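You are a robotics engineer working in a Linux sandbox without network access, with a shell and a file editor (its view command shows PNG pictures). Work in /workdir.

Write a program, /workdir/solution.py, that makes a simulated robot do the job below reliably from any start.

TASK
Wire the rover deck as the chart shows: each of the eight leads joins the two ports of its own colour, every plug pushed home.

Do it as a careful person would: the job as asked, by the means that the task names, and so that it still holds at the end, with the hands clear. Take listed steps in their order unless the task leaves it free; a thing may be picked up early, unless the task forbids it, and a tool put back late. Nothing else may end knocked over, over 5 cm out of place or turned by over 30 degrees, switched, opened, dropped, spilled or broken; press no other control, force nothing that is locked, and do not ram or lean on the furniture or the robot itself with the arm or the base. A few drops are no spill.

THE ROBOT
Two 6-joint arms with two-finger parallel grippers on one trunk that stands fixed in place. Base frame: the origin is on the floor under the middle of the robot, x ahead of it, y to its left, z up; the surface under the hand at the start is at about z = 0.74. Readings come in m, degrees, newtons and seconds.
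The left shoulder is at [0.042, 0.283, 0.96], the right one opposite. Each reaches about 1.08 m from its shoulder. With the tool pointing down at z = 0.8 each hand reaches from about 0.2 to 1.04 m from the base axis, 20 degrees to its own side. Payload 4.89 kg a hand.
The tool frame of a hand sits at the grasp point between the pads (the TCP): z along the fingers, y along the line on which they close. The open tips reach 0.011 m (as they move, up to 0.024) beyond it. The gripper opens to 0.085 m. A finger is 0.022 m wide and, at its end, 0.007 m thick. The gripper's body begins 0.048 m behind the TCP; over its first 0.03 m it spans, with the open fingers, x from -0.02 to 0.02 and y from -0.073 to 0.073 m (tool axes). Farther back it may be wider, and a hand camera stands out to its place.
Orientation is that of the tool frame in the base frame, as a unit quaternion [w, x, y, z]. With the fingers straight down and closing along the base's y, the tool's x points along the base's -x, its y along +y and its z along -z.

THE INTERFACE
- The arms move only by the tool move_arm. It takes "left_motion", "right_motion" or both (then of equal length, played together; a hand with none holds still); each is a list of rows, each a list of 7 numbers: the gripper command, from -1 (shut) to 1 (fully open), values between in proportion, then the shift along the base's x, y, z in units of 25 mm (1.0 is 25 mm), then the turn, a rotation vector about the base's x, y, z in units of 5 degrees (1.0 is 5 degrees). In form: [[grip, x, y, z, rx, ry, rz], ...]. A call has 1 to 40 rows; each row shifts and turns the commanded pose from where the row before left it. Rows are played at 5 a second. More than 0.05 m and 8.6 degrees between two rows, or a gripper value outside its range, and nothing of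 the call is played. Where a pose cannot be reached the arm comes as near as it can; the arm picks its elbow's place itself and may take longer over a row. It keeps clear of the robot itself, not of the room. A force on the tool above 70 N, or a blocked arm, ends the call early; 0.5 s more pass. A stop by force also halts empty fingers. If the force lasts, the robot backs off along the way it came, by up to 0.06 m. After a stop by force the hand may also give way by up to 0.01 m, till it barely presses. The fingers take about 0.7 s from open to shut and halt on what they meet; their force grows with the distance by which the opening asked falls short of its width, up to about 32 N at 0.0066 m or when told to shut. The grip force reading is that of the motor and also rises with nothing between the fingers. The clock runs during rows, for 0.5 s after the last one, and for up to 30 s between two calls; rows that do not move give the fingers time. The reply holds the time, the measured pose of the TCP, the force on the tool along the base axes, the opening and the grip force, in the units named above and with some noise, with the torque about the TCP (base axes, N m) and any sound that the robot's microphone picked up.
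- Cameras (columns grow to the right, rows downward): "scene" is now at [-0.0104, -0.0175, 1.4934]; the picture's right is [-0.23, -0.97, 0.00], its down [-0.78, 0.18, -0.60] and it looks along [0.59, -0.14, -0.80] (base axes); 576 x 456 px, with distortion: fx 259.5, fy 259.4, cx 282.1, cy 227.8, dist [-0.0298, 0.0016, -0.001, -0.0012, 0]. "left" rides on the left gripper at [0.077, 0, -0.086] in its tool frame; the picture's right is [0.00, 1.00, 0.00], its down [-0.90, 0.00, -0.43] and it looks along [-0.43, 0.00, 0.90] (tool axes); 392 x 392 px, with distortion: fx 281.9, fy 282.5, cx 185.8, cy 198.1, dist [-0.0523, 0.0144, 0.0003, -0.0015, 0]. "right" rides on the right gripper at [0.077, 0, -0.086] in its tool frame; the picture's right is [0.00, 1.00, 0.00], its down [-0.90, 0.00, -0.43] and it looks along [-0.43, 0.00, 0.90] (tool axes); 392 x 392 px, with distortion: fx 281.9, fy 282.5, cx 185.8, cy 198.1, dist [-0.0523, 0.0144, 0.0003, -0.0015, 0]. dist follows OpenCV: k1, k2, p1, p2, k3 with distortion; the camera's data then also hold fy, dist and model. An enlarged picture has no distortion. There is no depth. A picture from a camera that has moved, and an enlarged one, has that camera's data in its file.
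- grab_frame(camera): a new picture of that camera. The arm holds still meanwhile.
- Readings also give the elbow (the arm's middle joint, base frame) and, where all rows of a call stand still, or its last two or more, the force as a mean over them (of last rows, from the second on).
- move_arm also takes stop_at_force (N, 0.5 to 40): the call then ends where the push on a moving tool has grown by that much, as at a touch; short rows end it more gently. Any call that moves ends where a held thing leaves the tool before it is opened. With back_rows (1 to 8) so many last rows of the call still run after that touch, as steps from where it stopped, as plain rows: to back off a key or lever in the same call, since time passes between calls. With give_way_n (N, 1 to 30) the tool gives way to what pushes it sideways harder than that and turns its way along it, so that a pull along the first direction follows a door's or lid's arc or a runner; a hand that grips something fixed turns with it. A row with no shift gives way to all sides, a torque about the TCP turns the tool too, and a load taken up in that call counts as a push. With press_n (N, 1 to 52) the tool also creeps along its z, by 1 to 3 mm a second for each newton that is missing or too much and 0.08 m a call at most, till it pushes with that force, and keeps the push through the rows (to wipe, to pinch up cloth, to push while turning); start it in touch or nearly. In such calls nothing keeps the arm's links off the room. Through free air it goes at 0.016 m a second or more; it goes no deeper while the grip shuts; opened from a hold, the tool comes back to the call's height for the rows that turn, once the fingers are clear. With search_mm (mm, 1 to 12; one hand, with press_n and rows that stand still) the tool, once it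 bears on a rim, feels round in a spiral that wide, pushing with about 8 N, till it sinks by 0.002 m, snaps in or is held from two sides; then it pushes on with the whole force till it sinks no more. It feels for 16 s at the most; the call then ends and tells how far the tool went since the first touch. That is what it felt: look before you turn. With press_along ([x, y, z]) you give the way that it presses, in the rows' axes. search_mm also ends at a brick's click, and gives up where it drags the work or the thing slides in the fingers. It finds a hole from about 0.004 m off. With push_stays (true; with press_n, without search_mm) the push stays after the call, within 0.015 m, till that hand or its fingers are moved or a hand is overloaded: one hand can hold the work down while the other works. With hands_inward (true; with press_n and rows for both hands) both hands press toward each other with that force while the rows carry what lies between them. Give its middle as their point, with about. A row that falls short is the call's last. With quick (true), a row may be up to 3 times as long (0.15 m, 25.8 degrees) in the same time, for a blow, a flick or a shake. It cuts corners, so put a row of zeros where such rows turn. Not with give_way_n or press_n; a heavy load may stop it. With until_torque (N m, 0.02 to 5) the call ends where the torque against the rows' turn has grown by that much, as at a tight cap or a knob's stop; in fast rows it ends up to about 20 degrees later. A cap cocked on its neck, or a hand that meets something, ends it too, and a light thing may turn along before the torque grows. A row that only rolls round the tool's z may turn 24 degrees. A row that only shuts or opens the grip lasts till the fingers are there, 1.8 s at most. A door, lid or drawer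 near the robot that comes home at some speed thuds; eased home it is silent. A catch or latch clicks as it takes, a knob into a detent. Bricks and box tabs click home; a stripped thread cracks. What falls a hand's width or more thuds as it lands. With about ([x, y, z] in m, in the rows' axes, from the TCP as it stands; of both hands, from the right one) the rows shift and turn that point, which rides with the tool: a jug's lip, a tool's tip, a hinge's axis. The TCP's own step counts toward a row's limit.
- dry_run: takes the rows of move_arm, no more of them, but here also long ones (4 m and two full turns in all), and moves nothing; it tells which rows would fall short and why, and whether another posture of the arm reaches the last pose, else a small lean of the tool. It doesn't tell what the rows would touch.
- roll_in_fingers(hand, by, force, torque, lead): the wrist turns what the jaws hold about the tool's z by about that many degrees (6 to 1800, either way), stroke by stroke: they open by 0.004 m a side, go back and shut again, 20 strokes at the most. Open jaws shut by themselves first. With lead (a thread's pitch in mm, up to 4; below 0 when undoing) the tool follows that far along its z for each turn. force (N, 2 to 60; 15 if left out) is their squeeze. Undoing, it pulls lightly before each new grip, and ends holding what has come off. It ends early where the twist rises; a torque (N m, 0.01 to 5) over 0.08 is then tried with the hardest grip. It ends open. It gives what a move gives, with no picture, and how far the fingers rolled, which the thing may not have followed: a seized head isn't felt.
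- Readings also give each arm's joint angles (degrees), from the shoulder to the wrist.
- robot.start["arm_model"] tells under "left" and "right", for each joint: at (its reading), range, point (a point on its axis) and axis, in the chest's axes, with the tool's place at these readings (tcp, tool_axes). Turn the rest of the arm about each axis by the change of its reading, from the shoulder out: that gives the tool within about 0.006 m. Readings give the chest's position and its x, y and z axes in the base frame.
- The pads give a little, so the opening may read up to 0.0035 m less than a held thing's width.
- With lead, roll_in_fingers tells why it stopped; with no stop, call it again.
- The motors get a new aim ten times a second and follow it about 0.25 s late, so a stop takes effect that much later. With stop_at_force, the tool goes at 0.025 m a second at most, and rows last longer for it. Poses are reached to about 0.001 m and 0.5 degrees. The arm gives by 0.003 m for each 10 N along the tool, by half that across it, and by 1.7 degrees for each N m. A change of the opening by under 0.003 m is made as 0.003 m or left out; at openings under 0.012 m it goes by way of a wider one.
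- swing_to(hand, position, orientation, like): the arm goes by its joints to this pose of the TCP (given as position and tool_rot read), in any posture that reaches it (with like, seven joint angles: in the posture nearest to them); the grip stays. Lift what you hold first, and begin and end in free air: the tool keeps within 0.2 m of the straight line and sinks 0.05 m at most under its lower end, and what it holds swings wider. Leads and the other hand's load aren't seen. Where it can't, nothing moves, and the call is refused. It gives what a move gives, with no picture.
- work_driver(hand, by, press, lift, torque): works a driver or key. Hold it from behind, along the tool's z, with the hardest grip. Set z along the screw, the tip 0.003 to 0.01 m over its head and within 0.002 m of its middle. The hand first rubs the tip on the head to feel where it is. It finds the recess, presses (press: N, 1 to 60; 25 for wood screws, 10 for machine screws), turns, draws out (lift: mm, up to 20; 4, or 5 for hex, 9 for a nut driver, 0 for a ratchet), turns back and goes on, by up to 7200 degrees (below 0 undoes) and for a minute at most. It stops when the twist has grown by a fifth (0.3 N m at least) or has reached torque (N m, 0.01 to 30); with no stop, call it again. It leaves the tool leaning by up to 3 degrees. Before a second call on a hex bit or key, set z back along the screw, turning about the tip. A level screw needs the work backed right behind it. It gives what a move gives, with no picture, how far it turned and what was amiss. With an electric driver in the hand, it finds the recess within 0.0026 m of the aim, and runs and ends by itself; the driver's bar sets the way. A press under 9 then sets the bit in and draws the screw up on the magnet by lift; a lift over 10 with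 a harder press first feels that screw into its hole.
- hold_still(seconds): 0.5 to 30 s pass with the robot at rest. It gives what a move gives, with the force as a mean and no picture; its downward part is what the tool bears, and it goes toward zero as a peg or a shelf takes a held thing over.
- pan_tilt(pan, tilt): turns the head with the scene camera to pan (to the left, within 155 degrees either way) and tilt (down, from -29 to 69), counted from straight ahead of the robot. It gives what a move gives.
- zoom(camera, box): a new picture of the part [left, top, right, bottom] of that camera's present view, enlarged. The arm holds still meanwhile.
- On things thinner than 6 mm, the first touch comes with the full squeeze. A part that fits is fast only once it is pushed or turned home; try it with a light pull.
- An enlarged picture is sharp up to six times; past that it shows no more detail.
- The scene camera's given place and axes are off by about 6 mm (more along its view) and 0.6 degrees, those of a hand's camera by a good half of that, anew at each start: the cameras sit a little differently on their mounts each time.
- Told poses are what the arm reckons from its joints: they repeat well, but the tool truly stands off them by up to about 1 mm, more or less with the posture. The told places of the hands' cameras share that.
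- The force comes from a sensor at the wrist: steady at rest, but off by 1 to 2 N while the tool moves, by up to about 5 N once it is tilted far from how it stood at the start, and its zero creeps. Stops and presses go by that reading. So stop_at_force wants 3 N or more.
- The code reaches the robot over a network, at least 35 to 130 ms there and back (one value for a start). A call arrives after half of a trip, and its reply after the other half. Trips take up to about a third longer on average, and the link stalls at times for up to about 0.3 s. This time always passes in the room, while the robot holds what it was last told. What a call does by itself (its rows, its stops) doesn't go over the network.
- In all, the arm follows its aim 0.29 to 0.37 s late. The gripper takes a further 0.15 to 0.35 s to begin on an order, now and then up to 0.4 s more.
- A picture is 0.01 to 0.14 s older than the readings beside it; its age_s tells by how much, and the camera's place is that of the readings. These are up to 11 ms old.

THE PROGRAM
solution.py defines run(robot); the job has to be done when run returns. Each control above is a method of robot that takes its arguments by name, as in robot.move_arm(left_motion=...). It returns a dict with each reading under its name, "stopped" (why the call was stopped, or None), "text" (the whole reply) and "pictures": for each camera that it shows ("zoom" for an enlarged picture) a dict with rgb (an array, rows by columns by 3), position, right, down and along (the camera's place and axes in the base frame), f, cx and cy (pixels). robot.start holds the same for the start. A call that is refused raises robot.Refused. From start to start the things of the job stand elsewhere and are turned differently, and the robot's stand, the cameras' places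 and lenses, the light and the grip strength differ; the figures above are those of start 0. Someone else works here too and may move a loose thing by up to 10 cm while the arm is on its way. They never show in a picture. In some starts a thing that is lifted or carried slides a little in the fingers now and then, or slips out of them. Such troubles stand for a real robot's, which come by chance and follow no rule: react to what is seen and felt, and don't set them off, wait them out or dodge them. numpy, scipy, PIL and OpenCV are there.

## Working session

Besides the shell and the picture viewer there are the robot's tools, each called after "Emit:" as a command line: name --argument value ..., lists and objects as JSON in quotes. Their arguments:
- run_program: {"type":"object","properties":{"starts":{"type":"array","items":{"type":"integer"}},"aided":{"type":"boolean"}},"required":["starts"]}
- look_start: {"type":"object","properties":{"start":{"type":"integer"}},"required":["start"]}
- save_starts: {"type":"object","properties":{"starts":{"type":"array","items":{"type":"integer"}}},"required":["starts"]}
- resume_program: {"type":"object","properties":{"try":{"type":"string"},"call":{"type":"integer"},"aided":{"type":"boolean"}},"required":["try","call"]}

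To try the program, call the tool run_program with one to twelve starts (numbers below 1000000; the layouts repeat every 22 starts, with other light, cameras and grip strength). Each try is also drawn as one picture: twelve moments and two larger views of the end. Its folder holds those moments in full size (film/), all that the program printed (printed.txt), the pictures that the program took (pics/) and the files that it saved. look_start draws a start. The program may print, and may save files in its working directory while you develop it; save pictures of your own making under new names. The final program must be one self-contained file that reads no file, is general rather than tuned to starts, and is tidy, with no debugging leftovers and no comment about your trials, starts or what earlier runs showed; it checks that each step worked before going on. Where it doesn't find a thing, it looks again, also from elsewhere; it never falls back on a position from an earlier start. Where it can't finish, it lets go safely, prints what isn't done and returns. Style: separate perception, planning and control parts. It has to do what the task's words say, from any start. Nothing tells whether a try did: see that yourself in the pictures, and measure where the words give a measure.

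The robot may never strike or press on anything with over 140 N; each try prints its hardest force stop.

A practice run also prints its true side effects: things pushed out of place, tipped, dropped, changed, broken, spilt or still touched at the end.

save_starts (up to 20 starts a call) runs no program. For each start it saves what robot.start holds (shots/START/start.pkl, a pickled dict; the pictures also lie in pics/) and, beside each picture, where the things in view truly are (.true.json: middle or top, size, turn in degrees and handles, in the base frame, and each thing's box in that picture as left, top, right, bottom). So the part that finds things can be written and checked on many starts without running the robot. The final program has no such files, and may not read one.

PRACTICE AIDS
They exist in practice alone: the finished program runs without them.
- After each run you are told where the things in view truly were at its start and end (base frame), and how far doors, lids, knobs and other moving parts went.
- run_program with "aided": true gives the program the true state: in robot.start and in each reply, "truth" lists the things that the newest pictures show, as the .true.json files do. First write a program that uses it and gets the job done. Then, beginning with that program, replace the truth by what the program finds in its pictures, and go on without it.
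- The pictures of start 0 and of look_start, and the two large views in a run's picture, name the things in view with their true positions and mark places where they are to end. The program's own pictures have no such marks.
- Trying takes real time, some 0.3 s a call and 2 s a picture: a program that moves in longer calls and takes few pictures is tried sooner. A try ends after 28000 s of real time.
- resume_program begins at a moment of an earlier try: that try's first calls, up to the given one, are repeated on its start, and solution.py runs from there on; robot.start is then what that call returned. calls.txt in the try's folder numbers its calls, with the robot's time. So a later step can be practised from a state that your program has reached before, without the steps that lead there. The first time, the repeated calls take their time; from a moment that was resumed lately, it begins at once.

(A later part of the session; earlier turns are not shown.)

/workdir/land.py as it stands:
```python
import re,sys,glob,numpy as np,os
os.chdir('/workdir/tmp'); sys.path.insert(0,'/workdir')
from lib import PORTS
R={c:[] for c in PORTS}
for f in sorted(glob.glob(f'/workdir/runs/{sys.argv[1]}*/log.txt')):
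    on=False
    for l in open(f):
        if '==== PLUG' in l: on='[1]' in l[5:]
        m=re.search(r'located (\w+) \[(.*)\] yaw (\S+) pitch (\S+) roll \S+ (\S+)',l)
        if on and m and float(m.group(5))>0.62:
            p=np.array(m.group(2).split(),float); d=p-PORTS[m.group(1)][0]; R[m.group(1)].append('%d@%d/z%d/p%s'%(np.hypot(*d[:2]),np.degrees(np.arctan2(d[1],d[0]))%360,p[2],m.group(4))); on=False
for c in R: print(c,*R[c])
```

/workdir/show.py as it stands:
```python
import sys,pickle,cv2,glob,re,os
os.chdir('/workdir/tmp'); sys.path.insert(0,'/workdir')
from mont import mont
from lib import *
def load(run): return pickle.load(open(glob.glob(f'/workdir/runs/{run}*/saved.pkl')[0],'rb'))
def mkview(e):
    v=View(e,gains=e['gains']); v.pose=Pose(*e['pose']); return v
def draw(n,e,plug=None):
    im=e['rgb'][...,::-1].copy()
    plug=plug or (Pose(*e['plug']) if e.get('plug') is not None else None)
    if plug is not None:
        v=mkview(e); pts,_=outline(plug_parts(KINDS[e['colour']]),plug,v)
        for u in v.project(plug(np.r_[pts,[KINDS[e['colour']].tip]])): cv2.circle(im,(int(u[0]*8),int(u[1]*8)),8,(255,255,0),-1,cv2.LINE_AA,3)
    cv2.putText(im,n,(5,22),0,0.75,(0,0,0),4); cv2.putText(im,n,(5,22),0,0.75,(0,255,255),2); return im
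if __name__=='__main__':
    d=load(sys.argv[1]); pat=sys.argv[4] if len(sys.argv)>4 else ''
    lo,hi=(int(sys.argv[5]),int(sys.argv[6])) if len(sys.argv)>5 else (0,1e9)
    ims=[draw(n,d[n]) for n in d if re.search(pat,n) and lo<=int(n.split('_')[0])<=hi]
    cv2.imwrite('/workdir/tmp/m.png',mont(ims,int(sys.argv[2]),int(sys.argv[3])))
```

```bash
cd /workdir && cat src/p4_control.py; cat sm.sh lg.sh ed.py
```

```text
# ======================================================================================
# Control
# ======================================================================================

ROWS_PER_SECOND = 5
STILL = np.zeros(6)
ARM_GIVE = 0.35 * MM                # for each newton
TRAVEL_Z = TABLE_Z + 0.21


class Trouble(Exception):
    """A step did not work."""


class Camera:
    """One of the robot's cameras, with what has been learnt about its mount and its colours."""

    def __init__(self, robot, name):
        self.robot, self.name = robot, name
        self.whole = View(robot.grab_frame(camera=name)["pictures"][name])
        self.mount_error = np.zeros(6)
        self.gains = np.ones(3)

    def view(self, box=None):
        height, width = self.whole.raw.shape[:2]
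        box = [0, 0, width, height] if box is None else [int(round(edge)) for edge in box]
        return self.corrected(self.robot.zoom(camera=self.name, box=box)["pictures"]["zoom"])

    def corrected(self, picture):
        return View(picture, self.mount_error, self.gains)

    def close_view(self, local_point, radius):
        """An enlarged view of what lies within radius of a point in the camera's frame."""
        size = np.array(self.whole.raw.shape[1::-1])
        depth = max(local_point[2], 0.03)
        half = np.clip(radius * self.whole.f / depth, size.min() / 12, size.min() / 2)
        middle = np.clip(self.whole.centre + self.whole.f * local_point[:2] / depth,
                         half, size - half)
        return self.view(np.r_[middle - half, middle + half])


class Arm:
    """One arm with its gripper and its camera."""

    def __init__(self, robot, side):
        self.robot, self.side = robot, side
        self.reading = robot.hold_still(seconds=0.5)
        self.camera = Camera(robot, side)
        self.mount = self.pose.inv @ self.camera.whole.told
        self.opening = FULL_OPENING
        self.sounds = ""
        self.deck = None                # the deck's pose as this arm reckons it

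    @property
    def pose(self):
        w, x, y, z = self.reading[f"{self.side}_tool_rot"]
        return Pose(np.array(self.reading[f"{self.side}_position"], float),
                    Rotation.from_quat([x, y, z, w]).as_matrix())

    @property
    def width(self):
        return self.reading[f"{self.side}_gripper_width"]

    @property
    def holding(self):
        return self.opening == 0 and self.width > 2 * MM

    @property
    def force(self):
        return np.array(self.reading[f"{self.side}_wrist_force"], float)

    def look_at(self, point, radius):
        eye = (self.pose @ self.mount).nudged(self.camera.mount_error)
        return self.camera.close_view(eye.inv(point), radius)

    def tool_in(self, view):
        """Where the tool stood when that view was taken."""
        return view.told @ self.mount.inv

    def play(self, steps, **options):
        """Plays steps (shift, rotation vector in degrees); returns why it stopped, or None."""
        grip = float(np.clip(2 * self.opening / FULL_OPENING - 1, -1, 1))
        rows = [[grip, *map(float, step[:3] / 0.025), *map(float, step[3:] / 5)] for step in steps]
        for first in range(0, len(rows), 40):
            try:
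                self.reading = self.robot.move_arm(
                    **{f"{self.side}_motion": rows[first:first + 40]}, **options)
            except self.robot.Refused as refusal:
                raise Trouble(f"a move was refused: {refusal}") from refusal
            self.sounds += str(self.reading.get("heard") or "")
            trace_move(self, len(rows), options)
            if self.reading["stopped"]:
                break
        return self.reading["stopped"]

    def move(self, *goals, speed=0.2, turn_speed=40.0, easing=1, settle=0, **options):
        """Goes through the goals; returns why it stopped early, or None."""
        poses = plan_path(self.side, [self.pose, *goals], speed / ROWS_PER_SECOND,
                          turn_speed / ROWS_PER_SECOND, easing)
        steps = [np.r_[b.p - a.p, np.degrees(Rotation.from_matrix(b.R @ a.R.T).as_rotvec())]
                 for a, b in zip(poses, poses[1:])]
        return self.play(steps + [STILL] * settle, **options)

    def go(self, *goals, **options):
        """Goes through free air and checks that the hand got there with what it held."""
        was_holding = self.holding
        stopped = self.move(*goals, **options)
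        if was_holding and not self.holding:
            raise Trouble("the lead slipped out of the fingers")
        if stopped or np.linalg.norm(self.pose.p - within_stretch(self.side, goals[-1]).p) > 0.01:
            raise Trouble(f"the {self.side} hand did not arrive: {stopped or 'out of reach'}")

    def travel(self, *goals, **options):
        """Goes to the goals by way of a height that clears everything on the table."""
        ends = [self.pose, goals[0]]
        lifts = [TRAVEL_Z - pose(FINGERTIP)[2] for pose in ends]
        self.go(*[pose.shifted(lift * Z) for pose, lift in zip(ends, lifts) if lift > 0.01],
                *goals, **options)

    def press(self, point, force, rows, **options):
        """Pushes straight down with a point of the tool's frame."""
        self.play([STILL] * rows, press_n=force, press_along=[0, 0, -1],
                  about=(self.pose.R @ point).tolist(), **options)

    def heard(self, sound):
        """Whether the microphone has picked that sound up since the last time of asking."""
        found = sound in self.sounds
        self.sounds = self.sounds.replace(sound, "")
        return found

    def grip(self, opening):
        self.opening = opening
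        self.play([STILL] * 2)


#!/bin/sh
# summary of troubles
for d in /workdir/runs/$1*; do echo "-- $(basename $d) $(tail -1 $d/log.txt | cut -c1-60)"; grep -E "TROUBLE|EMPTY|UNPLUG|pinch|gap [0-9]" $d/log.txt | grep -v "snap$" | sed 's/  */ /g; s/\[ /[/g; s/TROUBLE/T/' | cut -c1-${W:-90} | head -${2:-12}; done
#!/bin/sh
# usage: lg.sh run from to [m]
f=$(ls -d /workdir/runs/$1)/log.txt
awk -v a=${2:-0} -v b=${3:-99999} '{n=substr($1,2)+0; if(n>=a&&n<=b)print}' $f | grep -v "spot\|fit_deck$( [ -z "$4" ] && echo '\| mv \|approach')" | sed 's/  */ /g; s/\[ /[/g' | cut -c1-${W:-130}
def sub(path, old, new, count=1):
    path='/workdir/src/'+path
    s=open(path).read(); assert old in s, (path, old[:60]); open(path,'w').write(s.replace(old,new,count))
def between(path, a, b, new):
    path='/workdir/src/'+path
    s=open(path).read(); i=s.index(a); j=s.index(b,i) if b else len(s); open(path,'w').write(s[:i]+new+s[j:])
P1,P2,P3,P4,P5='p1_model.py','p2_perception.py','p3_planning.py','p4_control.py','p5_job.py'
```

Emit:
run_program --starts '[1,2,3,4,8,12,13,16,17,18,19]' --aided true

```text
start 1: the program ran to its end; ended at 909 s after 451 calls; force stops 0; side effects: none; picture: runs/020_start1/film.png
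truly, at the start (base frame, m): red lead middle [0.739, 0.339, 0.745]; red plug middle [0.624, 0.383, 0.746], turned -108.0 degrees; red plug middle [0.856, 0.297, 0.746], turned -111.0 degrees; orange lead middle [0.643, 0.354, 0.743]; orange plug middle [0.521, 0.37, 0.746], turned -96.0 degrees; orange plug middle [0.767, 0.353, 0.746], turned -89.0 degrees; yellow lead middle [0.63, 0.299, 0.743]; yellow plug middle [0.509, 0.325, 0.746], turned -101.0 degrees; yellow plug middle [0.752, 0.278, 0.746], turned -101.0 degrees; green lead middle [0.642, 0.24, 0.743]; green plug middle [0.519, 0.254, 0.746], turned -95.0 degrees; green plug middle [0.766, 0.232, 0.746], turned -95.0 degrees; blue lead middle [0.663, -0.171, 0.743]; blue plug middle [0.54, -0.181, 0.746], turned -86.0 degrees; blue plug middle [0.787, -0.165, 0.746], turned -86.0 degrees; white lead middle [0.653, -0.228, 0.743]
truly, at the end (base frame, m): red lead middle [0.719, 0.135, 0.844]; red plug middle [0.679, 0.165, 0.808], turned -90.0 degrees; red plug middle [0.759, 0.161, 0.814], turned -105.0 degrees; orange lead middle [0.647, 0.103, 0.84]; orange plug middle [0.679, 0.125, 0.808], turned -90.0 degrees; orange plug middle [0.605, 0.051, 0.808], turned -29.0 degrees; yellow lead middle [0.691, 0.046, 0.873]; yellow plug middle [0.679, 0.085, 0.808], turned 0.0 degrees; yellow plug middle [0.678, 0.011, 0.81], turned 16.0 degrees; green lead middle [0.565, 0.108, 0.847]; green plug middle [0.571, 0.117, 0.816], turned -61.0 degrees; green plug middle [0.563, 0.051, 0.808], turned 14.0 degrees; blue lead middle [0.58, -0.049, 0.868]; blue plug middle [0.571, -0.067, 0.816], turned -136.0 degrees; blue plug middle [0.564, -0.001, 0.808], turned 120.0 degrees; white lead middle [0.656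, -0.038, 0.846]
open: []

start 2: the program ran to its end; ended at 954 s after 469 calls; force stops 0; side effects: none; picture: runs/020_start2/film.png
truly, at the start (base frame, m): red lead middle [0.625, 0.321, 0.743]; red plug middle [0.502, 0.311, 0.746], turned -84.0 degrees; red plug middle [0.748, 0.337, 0.746], turned -84.0 degrees; orange lead middle [0.765, 0.251, 0.743]; orange plug middle [0.642, 0.252, 0.746], turned -89.0 degrees; orange plug middle [0.889, 0.253, 0.746], turned -90.0 degrees; yellow lead middle [0.673, 0.271, 0.743]; yellow plug middle [0.551, 0.246, 0.746], turned -74.0 degrees; yellow plug middle [0.795, 0.291, 0.746], turned -81.0 degrees; green lead middle [0.691, 0.213, 0.743]; green plug middle [0.57, 0.191, 0.746], turned -79.0 degrees; green plug middle [0.812, 0.24, 0.746], turned -79.0 degrees; blue lead middle [0.639, -0.231, 0.743]; blue plug middle [0.516, -0.238, 0.746], turned -83.0 degrees; blue plug middle [0.762, -0.243, 0.746], turned -98.0 degrees; white lead middle [0.732, -0.231, 0.743]
truly, at the end (base frame, m): red lead middle [0.72, 0.084, 0.847]; red plug middle [0.679, 0.115, 0.808], turned -89.0 degrees; red plug middle [0.759, 0.11, 0.814], turned -90.0 degrees; orange lead middle [0.647, 0.054, 0.843]; orange plug middle [0.679, 0.075, 0.808], turned -89.0 degrees; orange plug middle [0.605, 0.001, 0.808], turned -29.0 degrees; yellow lead middle [0.681, 0.009, 0.875]; yellow plug middle [0.679, 0.035, 0.808], turned 1.0 degrees; yellow plug middle [0.679, -0.039, 0.81], turned 105.0 degrees; green lead middle [0.567, 0.057, 0.844]; green plug middle [0.571, 0.067, 0.816], turned -60.0 degrees; green plug middle [0.564, 0.001, 0.808], turned 0.0 degrees; blue lead middle [0.575, -0.103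, 0.866]; blue plug middle [0.571, -0.117, 0.816], turned -135.0 degrees; blue plug middle [0.564, -0.051, 0.808], turned 121.0 degrees; white lead middle [0.654, -0.084, 0.862]
open: []

start 3: the program ran to its end; ended at 1045 s after 512 calls; force stops 0; side effects: none; picture: runs/020_start3/film.png
truly, at the start (base frame, m): red lead middle [0.673, 0.177, 0.743]; red plug middle [0.563, 0.232, 0.746], turned -115.0 degrees; red plug middle [0.786, 0.126, 0.746], turned -115.0 degrees; orange lead middle [0.569, 0.19, 0.744]; orange plug middle [0.445, 0.191, 0.746], turned -89.0 degrees; orange plug middle [0.693, 0.195, 0.746], turned -88.0 degrees; yellow lead middle [0.516, 0.156, 0.743]; yellow plug middle [0.392, 0.163, 0.746], turned -92.0 degrees; yellow plug middle [0.639, 0.154, 0.746], turned -92.0 degrees; green lead middle [0.562, 0.098, 0.743]; green plug middle [0.439, 0.086, 0.746], turned -83.0 degrees; green plug middle [0.684, 0.115, 0.746], turned -83.0 degrees; blue lead middle [0.566, -0.324, 0.743]; blue plug middle [0.442, -0.325, 0.746], turned -91.0 degrees; blue plug middle [0.689, -0.329, 0.746], turned -91.0 degrees; white lead middle [0.549, -0.372, 0.743]
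truly, at the end (base frame, m): red lead middle [0.62, -0.015, 0.842]; red plug middle [0.579, 0.015, 0.808], turned -89.0 degrees; red plug middle [0.659, 0.011, 0.814], turned -106.0 degrees; orange lead middle [0.549, -0.046, 0.848]; orange plug middle [0.579, -0.025, 0.808], turned -89.0 degrees; orange plug middle [0.505, -0.099, 0.808], turned -30.0 degrees; yellow lead middle [0.595, -0.108, 0.869]; yellow plug middle [0.579, -0.065, 0.808], turned 0.0 degrees; yellow plug middle [0.579, -0.139, 0.81], turned -1.0 degrees; green lead middle [0.468, -0.041, 0.847]; green plug middle [0.464, -0.099, 0.808], turned -180.0 degrees; green plug middle [0.471, -0.033, 0.816], turned 120.0 degrees; blue lead middle [0.479, -0.2, 0.868]; blue plug middle [0.471, -0.217, 0.816], turned -134.0 degrees; blue plug middle [0.464, -0.151, 0.808], turned 120.0 degrees; white lead middle [0.56, -0.185, 0.85]
open: []

start 4: the program ran to its end; ended at 1138 s after 619 calls; force stops 0; side effects: none; picture: runs/020_start4/film.png
truly, at the start (base frame, m): red lead middle [0.44, 0.43, 0.743]; red plug middle [0.317, 0.429, 0.746], turned -88.0 degrees; red plug middle [0.564, 0.435, 0.746], turned -88.0 degrees; orange lead middle [0.467, 0.361, 0.743]; orange plug middle [0.343, 0.367, 0.746], turned -91.0 degrees; orange plug middle [0.591, 0.361, 0.746], turned -91.0 degrees; yellow lead middle [0.426, 0.321, 0.743]; yellow plug middle [0.303, 0.321, 0.746], turned -89.0 degrees; yellow plug middle [0.55, 0.325, 0.746], turned -89.0 degrees; green lead middle [0.416, 0.266, 0.743]; green plug middle [0.292, 0.263, 0.746], turned -87.0 degrees; green plug middle [0.539, 0.274, 0.746], turned -87.0 degrees; blue lead middle [0.531, -0.136, 0.743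]; blue plug middle [0.41, -0.109, 0.746], turned -103.0 degrees; blue plug middle [0.651, -0.167, 0.746], turned -103.0 degrees; white lead middle [0.448, -0.186, 0.743]
truly, at the end (base frame, m): red lead middle [0.522, 0.195, 0.872]; red plug middle [0.478, 0.215, 0.808], turned -89.0 degrees; red plug middle [0.559, 0.21, 0.814], turned -105.0 degrees; orange lead middle [0.449, 0.152, 0.852]; orange plug middle [0.478, 0.175, 0.808], turned -89.0 degrees; orange plug middle [0.405, 0.101, 0.808], turned -31.0 degrees; yellow lead middle [0.486, 0.107, 0.875]; yellow plug middle [0.479, 0.135, 0.808], turned 0.0 degrees; yellow plug middle [0.479, 0.061, 0.81], turned 91.0 degrees; green lead middle [0.37, 0.158, 0.851]; green plug middle [0.371, 0.167, 0.816], turned -59.0 degrees; green plug middle [0.364, 0.101, 0.808], turned 0.0 degrees; blue lead middle [0.37, -0.007, 0.86]; blue plug middle [0.364, 0.049, 0.808], turned 1.0 degrees; blue plug middle [0.371, -0.017, 0.816], turned 45.0 degrees; white lead middle [0.455, 0.015, 0.852]
open: []

start 8: the program ran to its end; ended at 1074 s after 537 calls; force stops 0; side effects: none; picture: runs/020_start8/film.png
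truly, at the start (base frame, m): red lead middle [0.416, 0.423, 0.743]; red plug middle [0.293, 0.426, 0.746], turned -90.0 degrees; red plug middle [0.54, 0.425, 0.746], turned -90.0 degrees; orange lead middle [0.434, 0.361, 0.743]; orange plug middle [0.311, 0.366, 0.746], turned -91.0 degrees; orange plug middle [0.558, 0.36, 0.746], turned -91.0 degrees; yellow lead middle [0.445, 0.324, 0.743]; yellow plug middle [0.321, 0.326, 0.746], turned -90.0 degrees; yellow plug middle [0.569, 0.325, 0.746], turned -90.0 degrees; green lead middle [0.447, 0.287, 0.743]; green plug middle [0.323, 0.294, 0.746], turned -92.0 degrees; green plug middle [0.57, 0.286, 0.746], turned -92.0 degrees; blue lead middle [0.445, -0.119, 0.743]; blue plug middle [0.321, -0.12, 0.746], turned -91.0 degrees; blue plug middle [0.569, -0.123, 0.746], turned -91.0 degrees; white lead middle [0.552, -0.16, 0.743]
truly, at the end (base frame, m): red lead middle [0.522, 0.194, 0.871]; red plug middle [0.479, 0.215, 0.808], turned -89.0 degrees; red plug middle [0.559, 0.21, 0.814], turned -105.0 degrees; orange lead middle [0.449, 0.152, 0.85]; orange plug middle [0.479, 0.175, 0.808], turned -89.0 degrees; orange plug middle [0.405, 0.101, 0.808], turned -30.0 degrees; yellow lead middle [0.494, 0.096, 0.871]; yellow plug middle [0.479, 0.135, 0.808], turned 1.0 degrees; yellow plug middle [0.478, 0.061, 0.81], turned 0.0 degrees; green lead middle [0.369, 0.158, 0.851]; green plug middle [0.371, 0.167, 0.816], turned -60.0 degrees; green plug middle [0.364, 0.101, 0.808], turned 0.0 degrees; blue lead middle [0.363, -0.008, 0.858]; blue plug middle [0.371, -0.017, 0.816], turned -135.0 degrees; blue plug middle [0.364, 0.049, 0.808], turned 120.0 degrees; white lead middle [0.458, 0.017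, 0.85]
open: []

start 12: the program ran to its end; ended at 917 s after 457 calls; force stops 0; side effects: none; picture: runs/020_start12/film.png
truly, at the start (base frame, m): red lead middle [0.577, 0.221, 0.743]; red plug middle [0.456, 0.242, 0.746], turned -99.0 degrees; red plug middle [0.7, 0.204, 0.746], turned -99.0 degrees; orange lead middle [0.627, 0.158, 0.743]; orange plug middle [0.503, 0.151, 0.746], turned -86.0 degrees; orange plug middle [0.75, 0.169, 0.746], turned -86.0 degrees; yellow lead middle [0.462, 0.216, 0.743]; yellow plug middle [0.344, 0.252, 0.746], turned -106.0 degrees; yellow plug middle [0.582, 0.184, 0.746], turned -106.0 degrees; green lead middle [0.554, 0.127, 0.743]; green plug middle [0.43, 0.13, 0.746], turned -90.0 degrees; green plug middle [0.678, 0.129, 0.746], turned -90.0 degrees; blue lead middle [0.504, -0.294, 0.743]; blue plug middle [0.38, -0.297, 0.746], turned -89.0 degrees; blue plug middle [0.628, -0.295, 0.746], turned -89.0 degrees; white lead middle [0.505, -0.328, 0.743]
truly, at the end (base frame, m): red lead middle [0.568, 0.034, 0.855]; red plug middle [0.529, 0.065, 0.808], turned -90.0 degrees; red plug middle [0.609, 0.06, 0.814], turned -105.0 degrees; orange lead middle [0.497, 0.004, 0.846]; orange plug middle [0.529, 0.025, 0.808], turned -90.0 degrees; orange plug middle [0.455, -0.049, 0.808], turned -30.0 degrees; yellow lead middle [0.538, -0.045, 0.875]; yellow plug middle [0.529, -0.015, 0.808], turned 0.0 degrees; yellow plug middle [0.529, -0.089, 0.81], turned 91.0 degrees; green lead middle [0.417, 0.007, 0.846]; green plug middle [0.42, 0.017, 0.816], turned -59.0 degrees; green plug middle [0.414, -0.049, 0.808], turned 0.0 degrees; blue lead middle [0.434, -0.147,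 0.866]; blue plug middle [0.421, -0.166, 0.816], turned -135.0 degrees; blue plug middle [0.414, -0.101, 0.808], turned 180.0 degrees; white lead middle [0.507, -0.135, 0.851]
open: []

start 13: the program ran to its end; ended at 974 s after 477 calls; force stops 0; side effects: none; picture: runs/020_start13/film.png
truly, at the start (base frame, m): red lead middle [0.629, 0.283, 0.743]; red plug middle [0.512, 0.322, 0.746], turned -107.0 degrees; red plug middle [0.748, 0.249, 0.746], turned -107.0 degrees; orange lead middle [0.538, 0.315, 0.743]; orange plug middle [0.415, 0.3, 0.746], turned -82.0 degrees; orange plug middle [0.66, 0.335, 0.746], turned -82.0 degrees; yellow lead middle [0.562, 0.237, 0.743]; yellow plug middle [0.439, 0.229, 0.746], turned -85.0 degrees; yellow plug middle [0.685, 0.25, 0.746], turned -85.0 degrees; green lead middle [0.544, 0.177, 0.743]; green plug middle [0.42, 0.179, 0.746], turned -90.0 degrees; green plug middle [0.667, 0.18, 0.746], turned -90.0 degrees; blue lead middle [0.628, -0.259, 0.743]; blue plug middle [0.51, -0.222, 0.746], turned -109.0 degrees; blue plug middle [0.744, -0.3, 0.746], turned -109.0 degrees; white lead middle [0.535, -0.298, 0.743]
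truly, at the end (base frame, m): red lead middle [0.619, 0.084, 0.845]; red plug middle [0.579, 0.115, 0.808], turned -90.0 degrees; red plug middle [0.659, 0.11, 0.814], turned -106.0 degrees; orange lead middle [0.547, 0.053, 0.84]; orange plug middle [0.579, 0.075, 0.808], turned -89.0 degrees; orange plug middle [0.505, 0.001, 0.808], turned -30.0 degrees; yellow lead middle [0.597, -0.015, 0.866]; yellow plug middle [0.579, 0.034, 0.808], turned 0.0 degrees; yellow plug middle [0.579, -0.039, 0.81], turned 0.0 degrees; green lead middle [0.467, 0.057, 0.846]; green plug middle [0.471, 0.067, 0.816], turned -59.0 degrees; green plug middle [0.464, 0.001, 0.808], turned -1.0 degrees; blue lead middle [0.48, -0.101, 0.865]; blue plug middle [0.471, -0.117, 0.816], turned -138.0 degrees; blue plug middle [0.464, -0.051, 0.808], turned -180.0 degrees; white lead middle [0.555, -0.088, 0.848]
open: []

start 16: the program ran to its end; ended at 921 s after 451 calls; force stops 0; side effects: none; picture: runs/020_start16/film.png
truly, at the start (base frame, m): red lead middle [0.522, 0.332, 0.743]; red plug middle [0.398, 0.331, 0.746], turned -89.0 degrees; red plug middle [0.646, 0.337, 0.746], turned -89.0 degrees; orange lead middle [0.546, 0.271, 0.743]; orange plug middle [0.423, 0.287, 0.746], turned -96.0 degrees; orange plug middle [0.669, 0.259, 0.746], turned -96.0 degrees; yellow lead middle [0.635, 0.203, 0.746]; yellow plug middle [0.514, 0.179, 0.746], turned -69.0 degrees; yellow plug middle [0.758, 0.211, 0.746], turned -90.0 degrees; green lead middle [0.513, 0.215, 0.743]; green plug middle [0.393, 0.245, 0.746], turned -103.0 degrees; green plug middle [0.634, 0.189, 0.746], turned -103.0 degrees; blue lead middle [0.635, -0.252, 0.743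]; blue plug middle [0.514, -0.227, 0.746], turned -103.0 degrees; blue plug middle [0.755, -0.282, 0.746], turned -103.0 degrees; white lead middle [0.526, -0.265, 0.743]
truly, at the end (base frame, m): red lead middle [0.62, 0.085, 0.845]; red plug middle [0.579, 0.115, 0.808], turned -89.0 degrees; red plug middle [0.659, 0.111, 0.814], turned -105.0 degrees; orange lead middle [0.547, 0.053, 0.838]; orange plug middle [0.579, 0.075, 0.808], turned -89.0 degrees; orange plug middle [0.505, 0.001, 0.808], turned -28.0 degrees; yellow lead middle [0.597, -0.017, 0.863]; yellow plug middle [0.579, 0.035, 0.808], turned 0.0 degrees; yellow plug middle [0.579, -0.039, 0.81], turned 0.0 degrees; green lead middle [0.471, 0.057, 0.853]; green plug middle [0.471, 0.067, 0.816], turned -59.0 degrees; green plug middle [0.464, 0.001, 0.808], turned -1.0 degrees; blue lead middle [0.48, -0.1, 0.865]; blue plug middle [0.471, -0.116, 0.816], turned -137.0 degrees; blue plug middle [0.463, -0.051, 0.808], turned 179.0 degrees; white lead middle [0.556, -0.088, 0.844]
open: []

start 17: the program ran to its end; ended at 1057 s after 528 calls; force stops 0; side effects: none; picture: runs/020_start17/film.png
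truly, at the start (base frame, m): red lead middle [0.479, 0.211, 0.743]; red plug middle [0.355, 0.204, 0.746], turned -86.0 degrees; red plug middle [0.602, 0.222, 0.746], turned -86.0 degrees; orange lead middle [0.559, 0.167, 0.743]; orange plug middle [0.438, 0.194, 0.746], turned -95.0 degrees; orange plug middle [0.679, 0.139, 0.746], turned -100.0 degrees; yellow lead middle [0.498, 0.166, 0.745]; yellow plug middle [0.376, 0.147, 0.746], turned -83.0 degrees; yellow plug middle [0.618, 0.194, 0.746], turned -79.0 degrees; green lead middle [0.446, 0.074, 0.743]; green plug middle [0.323, 0.073, 0.746], turned -88.0 degrees; green plug middle [0.57, 0.08, 0.746], turned -88.0 degrees; blue lead middle [0.416, -0.328, 0.743]; blue plug middle [0.293, -0.329, 0.746], turned -90.0 degrees; blue plug middle [0.54, -0.331, 0.746], turned -90.0 degrees; white lead middle [0.446, -0.373, 0.743]
truly, at the end (base frame, m): red lead middle [0.523, -0.008, 0.869]; red plug middle [0.479, 0.015, 0.808], turned -89.0 degrees; red plug middle [0.559, 0.01, 0.814], turned -105.0 degrees; orange lead middle [0.447, -0.047, 0.84]; orange plug middle [0.479, -0.025, 0.808], turned -90.0 degrees; orange plug middle [0.405, -0.099, 0.808], turned -31.0 degrees; yellow lead middle [0.487, -0.093, 0.874]; yellow plug middle [0.479, -0.065, 0.808], turned 0.0 degrees; yellow plug middle [0.479, -0.139, 0.81], turned 89.0 degrees; green lead middle [0.367, -0.043, 0.846]; green plug middle [0.371, -0.033, 0.816], turned -60.0 degrees; green plug middle [0.364, -0.099, 0.808], turned 0.0 degrees; blue lead middle [0.376, -0.198, 0.871]; blue plug middle [0.371, -0.217, 0.816], turned -150.0 degrees; blue plug middle [0.363, -0.151, 0.808], turned 179.0 degrees; white lead middle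 [0.46, -0.182, 0.85]
open: []

start 18: the program ran to its end; ended at 1006 s after 484 calls; force stops 0; side effects: none; picture: runs/020_start18/film.png
truly, at the start (base frame, m): red lead middle [0.578, 0.275, 0.743]; red plug middle [0.455, 0.264, 0.746], turned -84.0 degrees; red plug middle [0.701, 0.291, 0.746], turned -84.0 degrees; orange lead middle [0.721, 0.215, 0.743]; orange plug middle [0.598, 0.216, 0.746], turned -89.0 degrees; orange plug middle [0.845, 0.219, 0.746], turned -89.0 degrees; yellow lead middle [0.63, 0.198, 0.743]; yellow plug middle [0.507, 0.205, 0.746], turned -92.0 degrees; yellow plug middle [0.754, 0.196, 0.746], turned -92.0 degrees; green lead middle [0.583, 0.145, 0.743]; green plug middle [0.459, 0.14, 0.746], turned -87.0 degrees; green plug middle [0.706, 0.154, 0.746], turned -87.0 degrees; blue lead middle [0.601, -0.293, 0.743]; blue plug middle [0.477, -0.29, 0.746], turned -92.0 degrees; blue plug middle [0.724, -0.3, 0.746], turned -92.0 degrees; white lead middle [0.565, -0.363, 0.743]
truly, at the end (base frame, m): red lead middle [0.67, 0.034, 0.846]; red plug middle [0.629, 0.065, 0.808], turned -90.0 degrees; red plug middle [0.709, 0.061, 0.814], turned -91.0 degrees; orange lead middle [0.598, 0.001, 0.851]; orange plug middle [0.629, 0.025, 0.808], turned -89.0 degrees; orange plug middle [0.555, -0.049, 0.808], turned -44.0 degrees; yellow lead middle [0.647, -0.063, 0.865]; yellow plug middle [0.629, -0.015, 0.808], turned 0.0 degrees; yellow plug middle [0.629, -0.089, 0.81], turned 0.0 degrees; green lead middle [0.521, -0.003, 0.871]; green plug middle [0.514, -0.049, 0.808], turned -180.0 degrees; green plug middle [0.521, 0.017, 0.816], turned 136.0 degrees; blue lead middle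 [0.523, -0.157, 0.861]; blue plug middle [0.521, -0.167, 0.816], turned -135.0 degrees; blue plug middle [0.514, -0.101, 0.808], turned 122.0 degrees; white lead middle [0.608, -0.137, 0.847]
open: []

start 19: the program ran to its end; ended at 1083 s after 555 calls; force stops 0; side effects: none; picture: runs/020_start19/film.png
truly, at the start (base frame, m): red lead middle [0.632, 0.32, 0.743]; red plug middle [0.51, 0.34, 0.746], turned -98.0 degrees; red plug middle [0.754, 0.304, 0.746], turned -98.0 degrees; orange lead middle [0.52, 0.309, 0.743]; orange plug middle [0.399, 0.336, 0.746], turned -101.0 degrees; orange plug middle [0.642, 0.287, 0.746], turned -101.0 degrees; yellow lead middle [0.546, 0.241, 0.743]; yellow plug middle [0.422, 0.236, 0.746], turned -87.0 degrees; yellow plug middle [0.669, 0.25, 0.746], turned -87.0 degrees; green lead middle [0.55, 0.178, 0.743]; green plug middle [0.427, 0.166, 0.746], turned -84.0 degrees; green plug middle [0.673, 0.193, 0.746], turned -84.0 degrees; blue lead middle [0.525, -0.242, 0.746]; blue plug middle [0.402, -0.224, 0.746], turned -98.0 degrees; blue plug middle [0.643, -0.277, 0.747], turned -110.0 degrees; white lead middle [0.658, -0.244, 0.743]
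truly, at the end (base frame, m): red lead middle [0.62, 0.085, 0.845]; red plug middle [0.579, 0.115, 0.808], turned -90.0 degrees; red plug middle [0.659, 0.111, 0.814], turned -106.0 degrees; orange lead middle [0.548, 0.055, 0.843]; orange plug middle [0.505, 0.001, 0.808], turned 149.0 degrees; orange plug middle [0.579, 0.075, 0.808], turned 90.0 degrees; yellow lead middle [0.589, -0.003, 0.873]; yellow plug middle [0.579, 0.035, 0.808], turned 0.0 degrees; yellow plug middle [0.579, -0.039, 0.81], turned 0.0 degrees; green lead middle [0.468, 0.059, 0.848]; green plug middle [0.464, 0.001, 0.808], turned 180.0 degrees; green plug middle [0.471, 0.067, 0.816], turned 120.0 degrees; blue lead middle [0.474, -0.108, 0.855]; blue plug middle [0.471, -0.117, 0.816], turned -136.0 degrees; blue plug middle [0.464, -0.051, 0.808], turned 179.0 degrees; white lead middle [0.555, -0.088, 0.851]
open: []
```

```bash
cd /workdir && grep FINAL runs/020*/log.txt; ./sm.sh 020
```

```text
runs/020_start1/log.txt:[451] FINAL 1/0 2/0 1414/1000 1414/1000 1414/1000 1414/1000 1414/1000 1414/1000 1/0 1/0 1/0 1/0 1/0 2/0 1/0 1/0
runs/020_start12/log.txt:[457] FINAL 1/0 1/0 1414/1000 1414/1000 1414/1000 1414/1000 1414/1000 1414/1000 1/0 1/0 1/0 1/0 1/0 1/0 1/0 1/0
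runs/020_start13/log.txt:[477] FINAL 0/0 1/0 1414/1000 1414/1000 1414/1000 1414/1000 1414/1000 1414/1000 1/0 1/0 1/0 1/0 1/0 1/0 1/0 1/0
runs/020_start16/log.txt:[451] FINAL 0/0 0/0 1414/1000 1414/1000 1414/1000 1414/1000 1414/1000 1414/1000 1/0 1/0 0/0 0/0 1/0 1/0 1/0 0/0
runs/020_start17/log.txt:[528] FINAL 1/0 1/0 1414/1000 1414/1000 1414/1000 1414/1000 1414/1000 1414/1000 0/0 1/0 1/0 0/0 1/0 1/0 1/0 0/0
runs/020_start18/log.txt:[484] FINAL 1/0 1/0 1414/1000 1414/1000 1414/1000 1414/1000 1414/1000 1414/1000 1/0 1/0 1/0 1/0 0/0 1/0 1/0 1/0
runs/020_start19/log.txt:[555] FINAL 1/0 1/0 1414/1000 1414/1000 1414/1000 1414/1000 1414/1000 1414/1000 1/0 1/0 1/0 1/0 1/0 1/0 1/0 1/0
runs/020_start2/log.txt:[469] FINAL 1/0 1/0 1414/1000 1414/1000 1414/1000 1414/1000 1414/1000 1414/1000 1/0 1/0 1/0 1/0 1/0 1/0 1/0 1/0
runs/020_start3/log.txt:[512] FINAL 0/0 0/0 1414/1000 1414/1000 1414/1000 1414/1000 1414/1000 1414/1000 0/0 0/0 0/0 0/0 0/0 1/0 0/0 0/0
runs/020_start4/log.txt:[619] FINAL 1/0 0/0 1414/1000 1414/1000 1414/1000 1414/1000 1414/1000 1414/1000 0/0 0/0 1/0 0/0 0/0 1/0 1/0 0/0
runs/020_start8/log.txt:[537] FINAL 1/0 2/0 1414/1000 1414/1000 1414/1000 1414/1000 1414/1000 1414/1000 1/0 1/0 1/0 1/0 1/0 1/0 0/0 1/0
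-- 020_start1 [451] real time 1227.824 cpu 60.329
[231] pinch c(-9.0,19.2) a90 r-0 22 [3.0, 0.0, 0.0] [-0. -50. 0.]
[417] pinch c(0.0,18.0) a77 r-4 23 [-70.0, 0.0, 0.0] None
-- 020_start12 [457] real time 1231.64 cpu 61.67
[259] T blue the fingers did not shut on what they were to take
[407] gap 26 [-0.24 -1.39 1.79] 0 
[423] pinch c(0.0,18.0) a77 r-1 22 [-77.0, 0.0, 0.0] None
-- 020_start13 [477] real time 1298.228 cpu 66.195
[84] pinch c(0.0,20.5) a90 r-0 27 [0.0, 0.0, 0.0] [-48.3 12.94 0. ]
[111] gap 26 [-0.96 0.94 3.02] 2 
[404] pinch c(0.0,19.0) a90 r-0 22 [0.0, 0.0, 0.0] [-35. 60.62 0. ]
[443] pinch c(0.0,18.0) a75 r-1 22 [-72.0, 0.0, 0.0] None
-- 020_start16 [451] real time 1290.653 cpu 62.856
[196] pinch c(-18.0,20.8) a90 r-0 27 [-9.0, 0.0, 0.0] [-12.94 48.3 0. ]
-- 020_start17 [528] real time 1441.676 cpu 74.951
[143] pinch c(0.0,19.3) a-90 r180 22 [-11.0, 0.0, 0.0] [-35. -60.62 0. ]
[166] T white there is no way to the port
[233] pinch c(0.0,20.8) a-90 r180 27 [0.0, 0.0, 0.0] [18.12 67.61 0. ]
[455] pinch c(-25.0,19.0) a90 r-0 16 [1.0, 0.0, 0.0] [-35. 60.62 0. ]
[494] pinch c(0.0,18.0) a74 r-4 23 [-75.0, 0.0, 0.0] None
-- 020_start18 [484] real time 1338.891 cpu 67.532
[95] gap 26 [-3.95 -1.11 4.83] 1 
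[188] pinch c(0.0,24.1) a90 r-10 28 [-9.0, 0.0, -10.0] [-35. 60.62 0. ]
[257] pinch c(0.0,18.9) a90 r-0 22 [-2.0, 0.0, 0.0] [-12.94 -48.3 0. ]
[450] pinch c(0.0,18.0) a78 r-16 24 [-65.0, 0.0, 0.0] None
-- 020_start19 [555] real time 1421.138 cpu 79.126
[55] T yellow the plug sits badly in the fingers
[158] pinch c(0.0,22.1) a90 r10 23 [2.0, 0.0, 10.0] [-35.36 -35.36 0. ]
[300] pinch c(0.0,18.9) a90 r-0 18 [-10.0, 0.0, 0.0] [-0. -50. 0.]
[475] pinch c(9.0,18.9) a-90 r180 18 [6.0, 0.0, 0.0] [12.94 48.3 0. ]
[521] pinch c(0.0,18.0) a79 r-0 22 [-74.0, 0.0, 0.0] None
-- 020_start2 [469] real time 1276.683 cpu 66.22
[131] pinch c(-59.8,18.9) a-90 r180 14 [-20.0, 0.0, 0.0] None
[255] pinch c(0.0,18.9) a90 r-0 22 [4.0, 0.0, 0.0] [-35. -60.62 0. ]
[435] pinch c(0.0,18.0) a76 r-2 22 [-71.0, 0.0, 0.0] None
-- 020_start3 [512] real time 1411.443 cpu 69.962
[89] gap 26 [-5.46 -1.17 3.43] 1 
[147] pinch c(0.0,18.9) a-90 r180 22 [-4.0, 0.0, 0.0] [-12.94 -48.3 0. ]
[222] pinch c(-0.0,24.1) a90 r-10 28 [3.0, 0.0, -10.0] [-25. 43.3 0. ]
[291] pinch c(-25.0,18.9) a90 r-0 12 [-1.0, 0.0, 0.0] [-12.94 -48.3 0. ]
[478] pinch c(0.0,18.0) a79 r-2 22 [-75.0, 0.0, 0.0] None
-- 020_start4 [619] real time 1513.557 cpu 85.828
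[234] T white the fingers did not shut on what they were to take
[283] pinch c(0.0,20.6) a90 r-0 27 [-13.0, 0.0, 0.0] [-25. 43.3 0. ]
[352] pinch c(-48.0,19.1) a-90 r180 14 [-13.0, 0.0, 0.0] [-60.62 -35. 0. ]
[398] pinch c(0.0,18.0) a76 r16 24 [66.0, 0.0, 0.0] None
[546] pinch c(0.0,22.1) a90 r10 23 [3.0, 0.0, 10.0] [18.12 67.61 0. ]
[585] pinch c(0.0,18.0) a73 r-4 23 [-67.0, 0.0, 0.0] None
-- 020_start8 [537] real time 1378.529 cpu 74.672
[187] pinch c(0.0,23.8) a90 r-10 21 [-2.0, 0.0, -10.0] [-35. 60.62 0. ]
[256] pinch c(-25.0,19.2) a90 r-0 16 [-0.0, 0.0, 0.0] [-35. -60.62 0. ]
[302] T blue the plug sits badly in the fingers
[316] pinch c(0.0,19.1) a83 r1 22 [64.0, -20.0, 0.0] None
[464] pinch c(0.0,18.8) a90 r-0 22 [-2.0, 0.0, 0.0] [12.94 48.3 0. ]
[503] pinch c(0.0,18.0) a73 r-0 22 [-67.0, 0.0, 0.0] None
```

View /workdir/runs/020_start4/film.png

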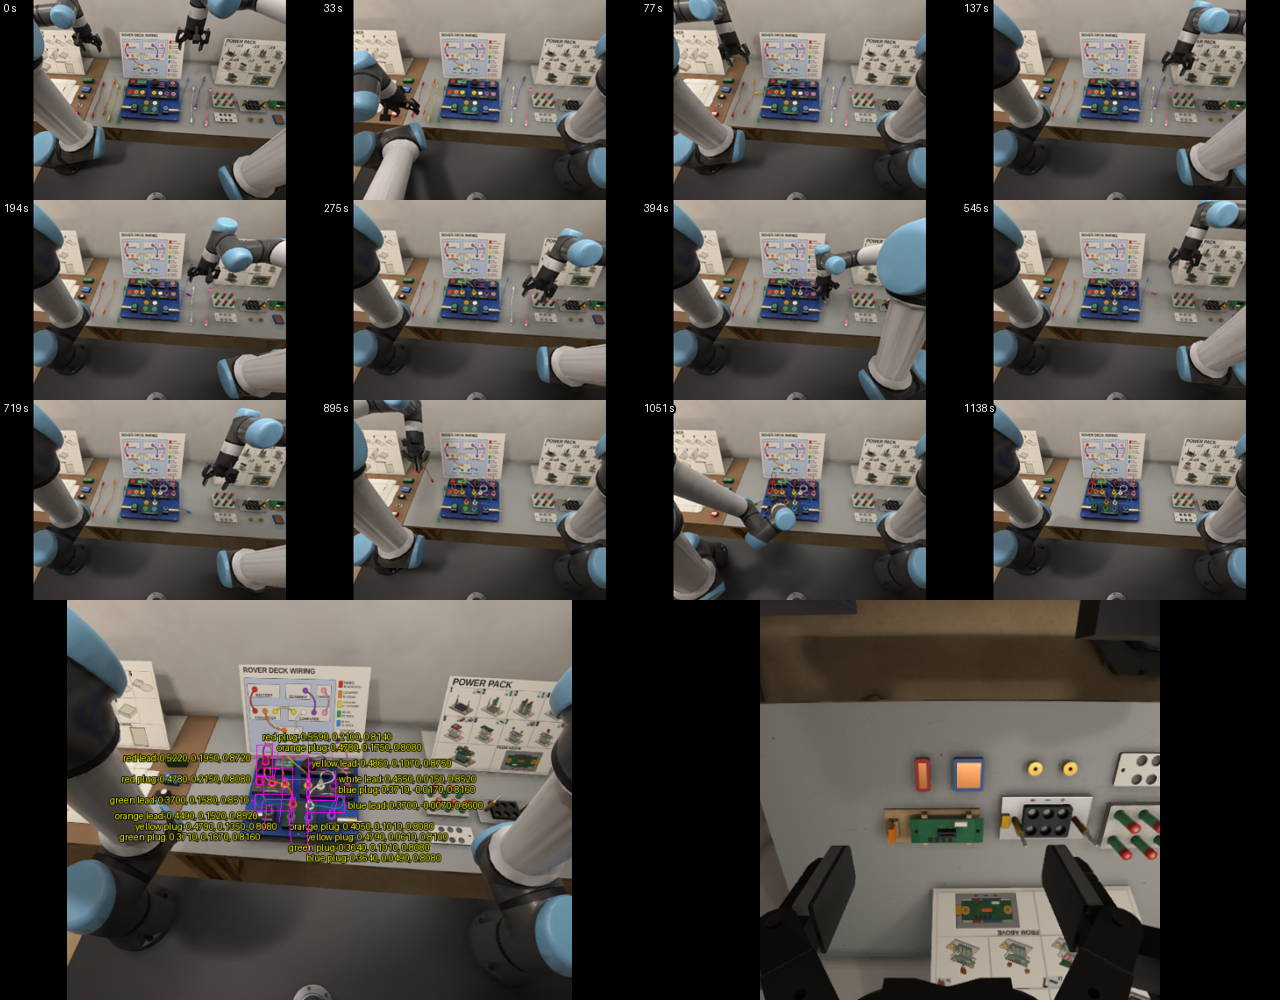

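```bash
cd /workdir && cat show2.py && cat gaps.py && python3 gaps.py 020 | tail -20; python3 land.py 020 | tail -12
```

```text
import sys
from show import *
# usage: cols height run:regex ...
ims=[]
for spec in sys.argv[3:]:
    run,pat=spec.split(':',1); d=load(run)
    ims+=[draw(n,d[n]) for n in d if re.search(pat,n)]
cv2.imwrite('/workdir/tmp/m.png',mont(ims,int(sys.argv[1]),int(sys.argv[2])))
import re,sys,glob,numpy as np
rows=[]
for f in sorted(glob.glob(f'/workdir/runs/{sys.argv[1]}*/log.txt')):
    meas=None; prev=None
    for l in open(f):
        if '==== PLUG' in l: c=l.split()[3]; n=l.count(','); meas=None; prev=None
        if '] measured ' in l:
            meas=l.split('measured')[1].strip()
            if prev is not None: prev.append(meas); prev=None
        if ' insertion ' in l: lean=l.split()[-1]
        if ' gap 26' in l:
            g=np.array(re.search(r'\] gap 26 \[(.*?)\]',l).group(1).split(),float); a=np.radians(float(lean))
            r=[f[18:-8][5:],l.split()[0],c+('1' if not n else '0'),bool(meas),round(g[0]*np.cos(a)+g[1]*np.sin(a),1),round(-g[0]*np.sin(a)+g[1]*np.cos(a),1),g[2],'snap' in l]; rows.append(r); prev=None if r[-1] else r
        if ' gap 30' in l: rows[-1].append('32:'+str('snap' in l))
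for m in (False,True):
    for fl in (False,True):
        s=[r for r in rows if r[3]==m and (r[2][:2] in('pu','pi'))==fl]
        if s: a=np.array([r[4:7] for r in s]); print('measured',m,'flat',fl,len(s),'ok',sum(r[7] for r in s),a.mean(0).round(1),a.std(0).round(1),'max ok along',max(r[4] for r in s if r[7]),min(r[4] for r in s if r[7]))
for r in rows:
    if not r[7]: print(*r)
measured True flat False 132 ok 131 [0.  0.1 0.7] [0.7 0.5 0.7] max ok along 1.8 -1.5
measured True flat True 44 ok 41 [ 0.2 -0.1  1. ] [1.3 0.5 1. ] max ok along 1.9 -2.7
12 [407] green0 True 0.9 1.1 1.79 False 32:True
13 [111] purple0 True 1.0 -0.9 3.02 False 32:True
18 [95] purple0 True 4.0 1.1 4.83 False 32:True
3 [89] purple0 True 5.5 1.2 3.43 False 32:True
yellow 175@83/z13/p28 183@85/z11/p31 175@83/z12/p35 175@82/z14/p37 182@87/z10/p28 177@82/z13/p34 179@85/z13/p35 157@87/z11/p27 183@84/z11/p31 176@82/z12/p29 183@87/z11/p29 175@84/z12/p27
purple 157@285/z13/p27 141@289/z11/p19 129@282/z13/p24 150@282/z15/p14 159@280/z11/p30 149@283/z11/p19 151@281/z16/p33 147@283/z11/p18 149@282/z13/p15 148@283/z11/p19 138@285/z15/p34
white 158@259/z14/p35 153@257/z15/p40 159@257/z13/p32 159@257/z15/p38 150@259/z16/p42 159@257/z14/p38 161@253/z14/p38 154@258/z12/p30 154@261/z15/p41 159@261/z12/p28 159@261/z12/p31 154@254/z16/p42
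pink 140@284/z7/p0 138@287/z8/p4 141@287/z8/p1 140@283/z8/p-1 140@288/z7/p2 141@286/z8/p-1 149@285/z3/p4 139@284/z7/p0 138@285/z8/p-0 145@290/z8/p7 141@286/z7/p1
blue 158@283/z6/p12 161@282/z10/p19 161@282/z11/p18 163@280/z11/p18 162@280/z10/p18 166@278/z11/p24 160@283/z7/p12 161@283/z8/p16 162@282/z8/p15 166@283/z8/p16 162@281/z10/p14 162@282/z8/p15 125@273/z9/p27
orange 150@77/z13/p40 151@73/z9/p19 147@75/z13/p39 131@75/z11/p29 154@75/z8/p17 146@71/z10/p22 159@73/z7/p10 151@72/z9/p18 156@71/z11/p28 149@71/z9/p17 151@70/z9/p18
red 143@74/z5/p2 146@73/z4/p3 140@74/z5/p1 141@73/z6/p4 142@70/z7/p10 144@75/z4/p2 141@74/z6/p3 139@75/z5/p1 144@75/z6/p1 143@69/z7/p10 146@68/z7/p9
green 157@75/z8/p13 156@75/z7/p13 154@74/z8/p15 158@76/z8/p13 155@75/z8/p16 164@79/z10/p12 162@75/z8/p11 155@75/z7/p14 163@75/z7/p11 147@75/z8/p17 148@76/z8/p17
```

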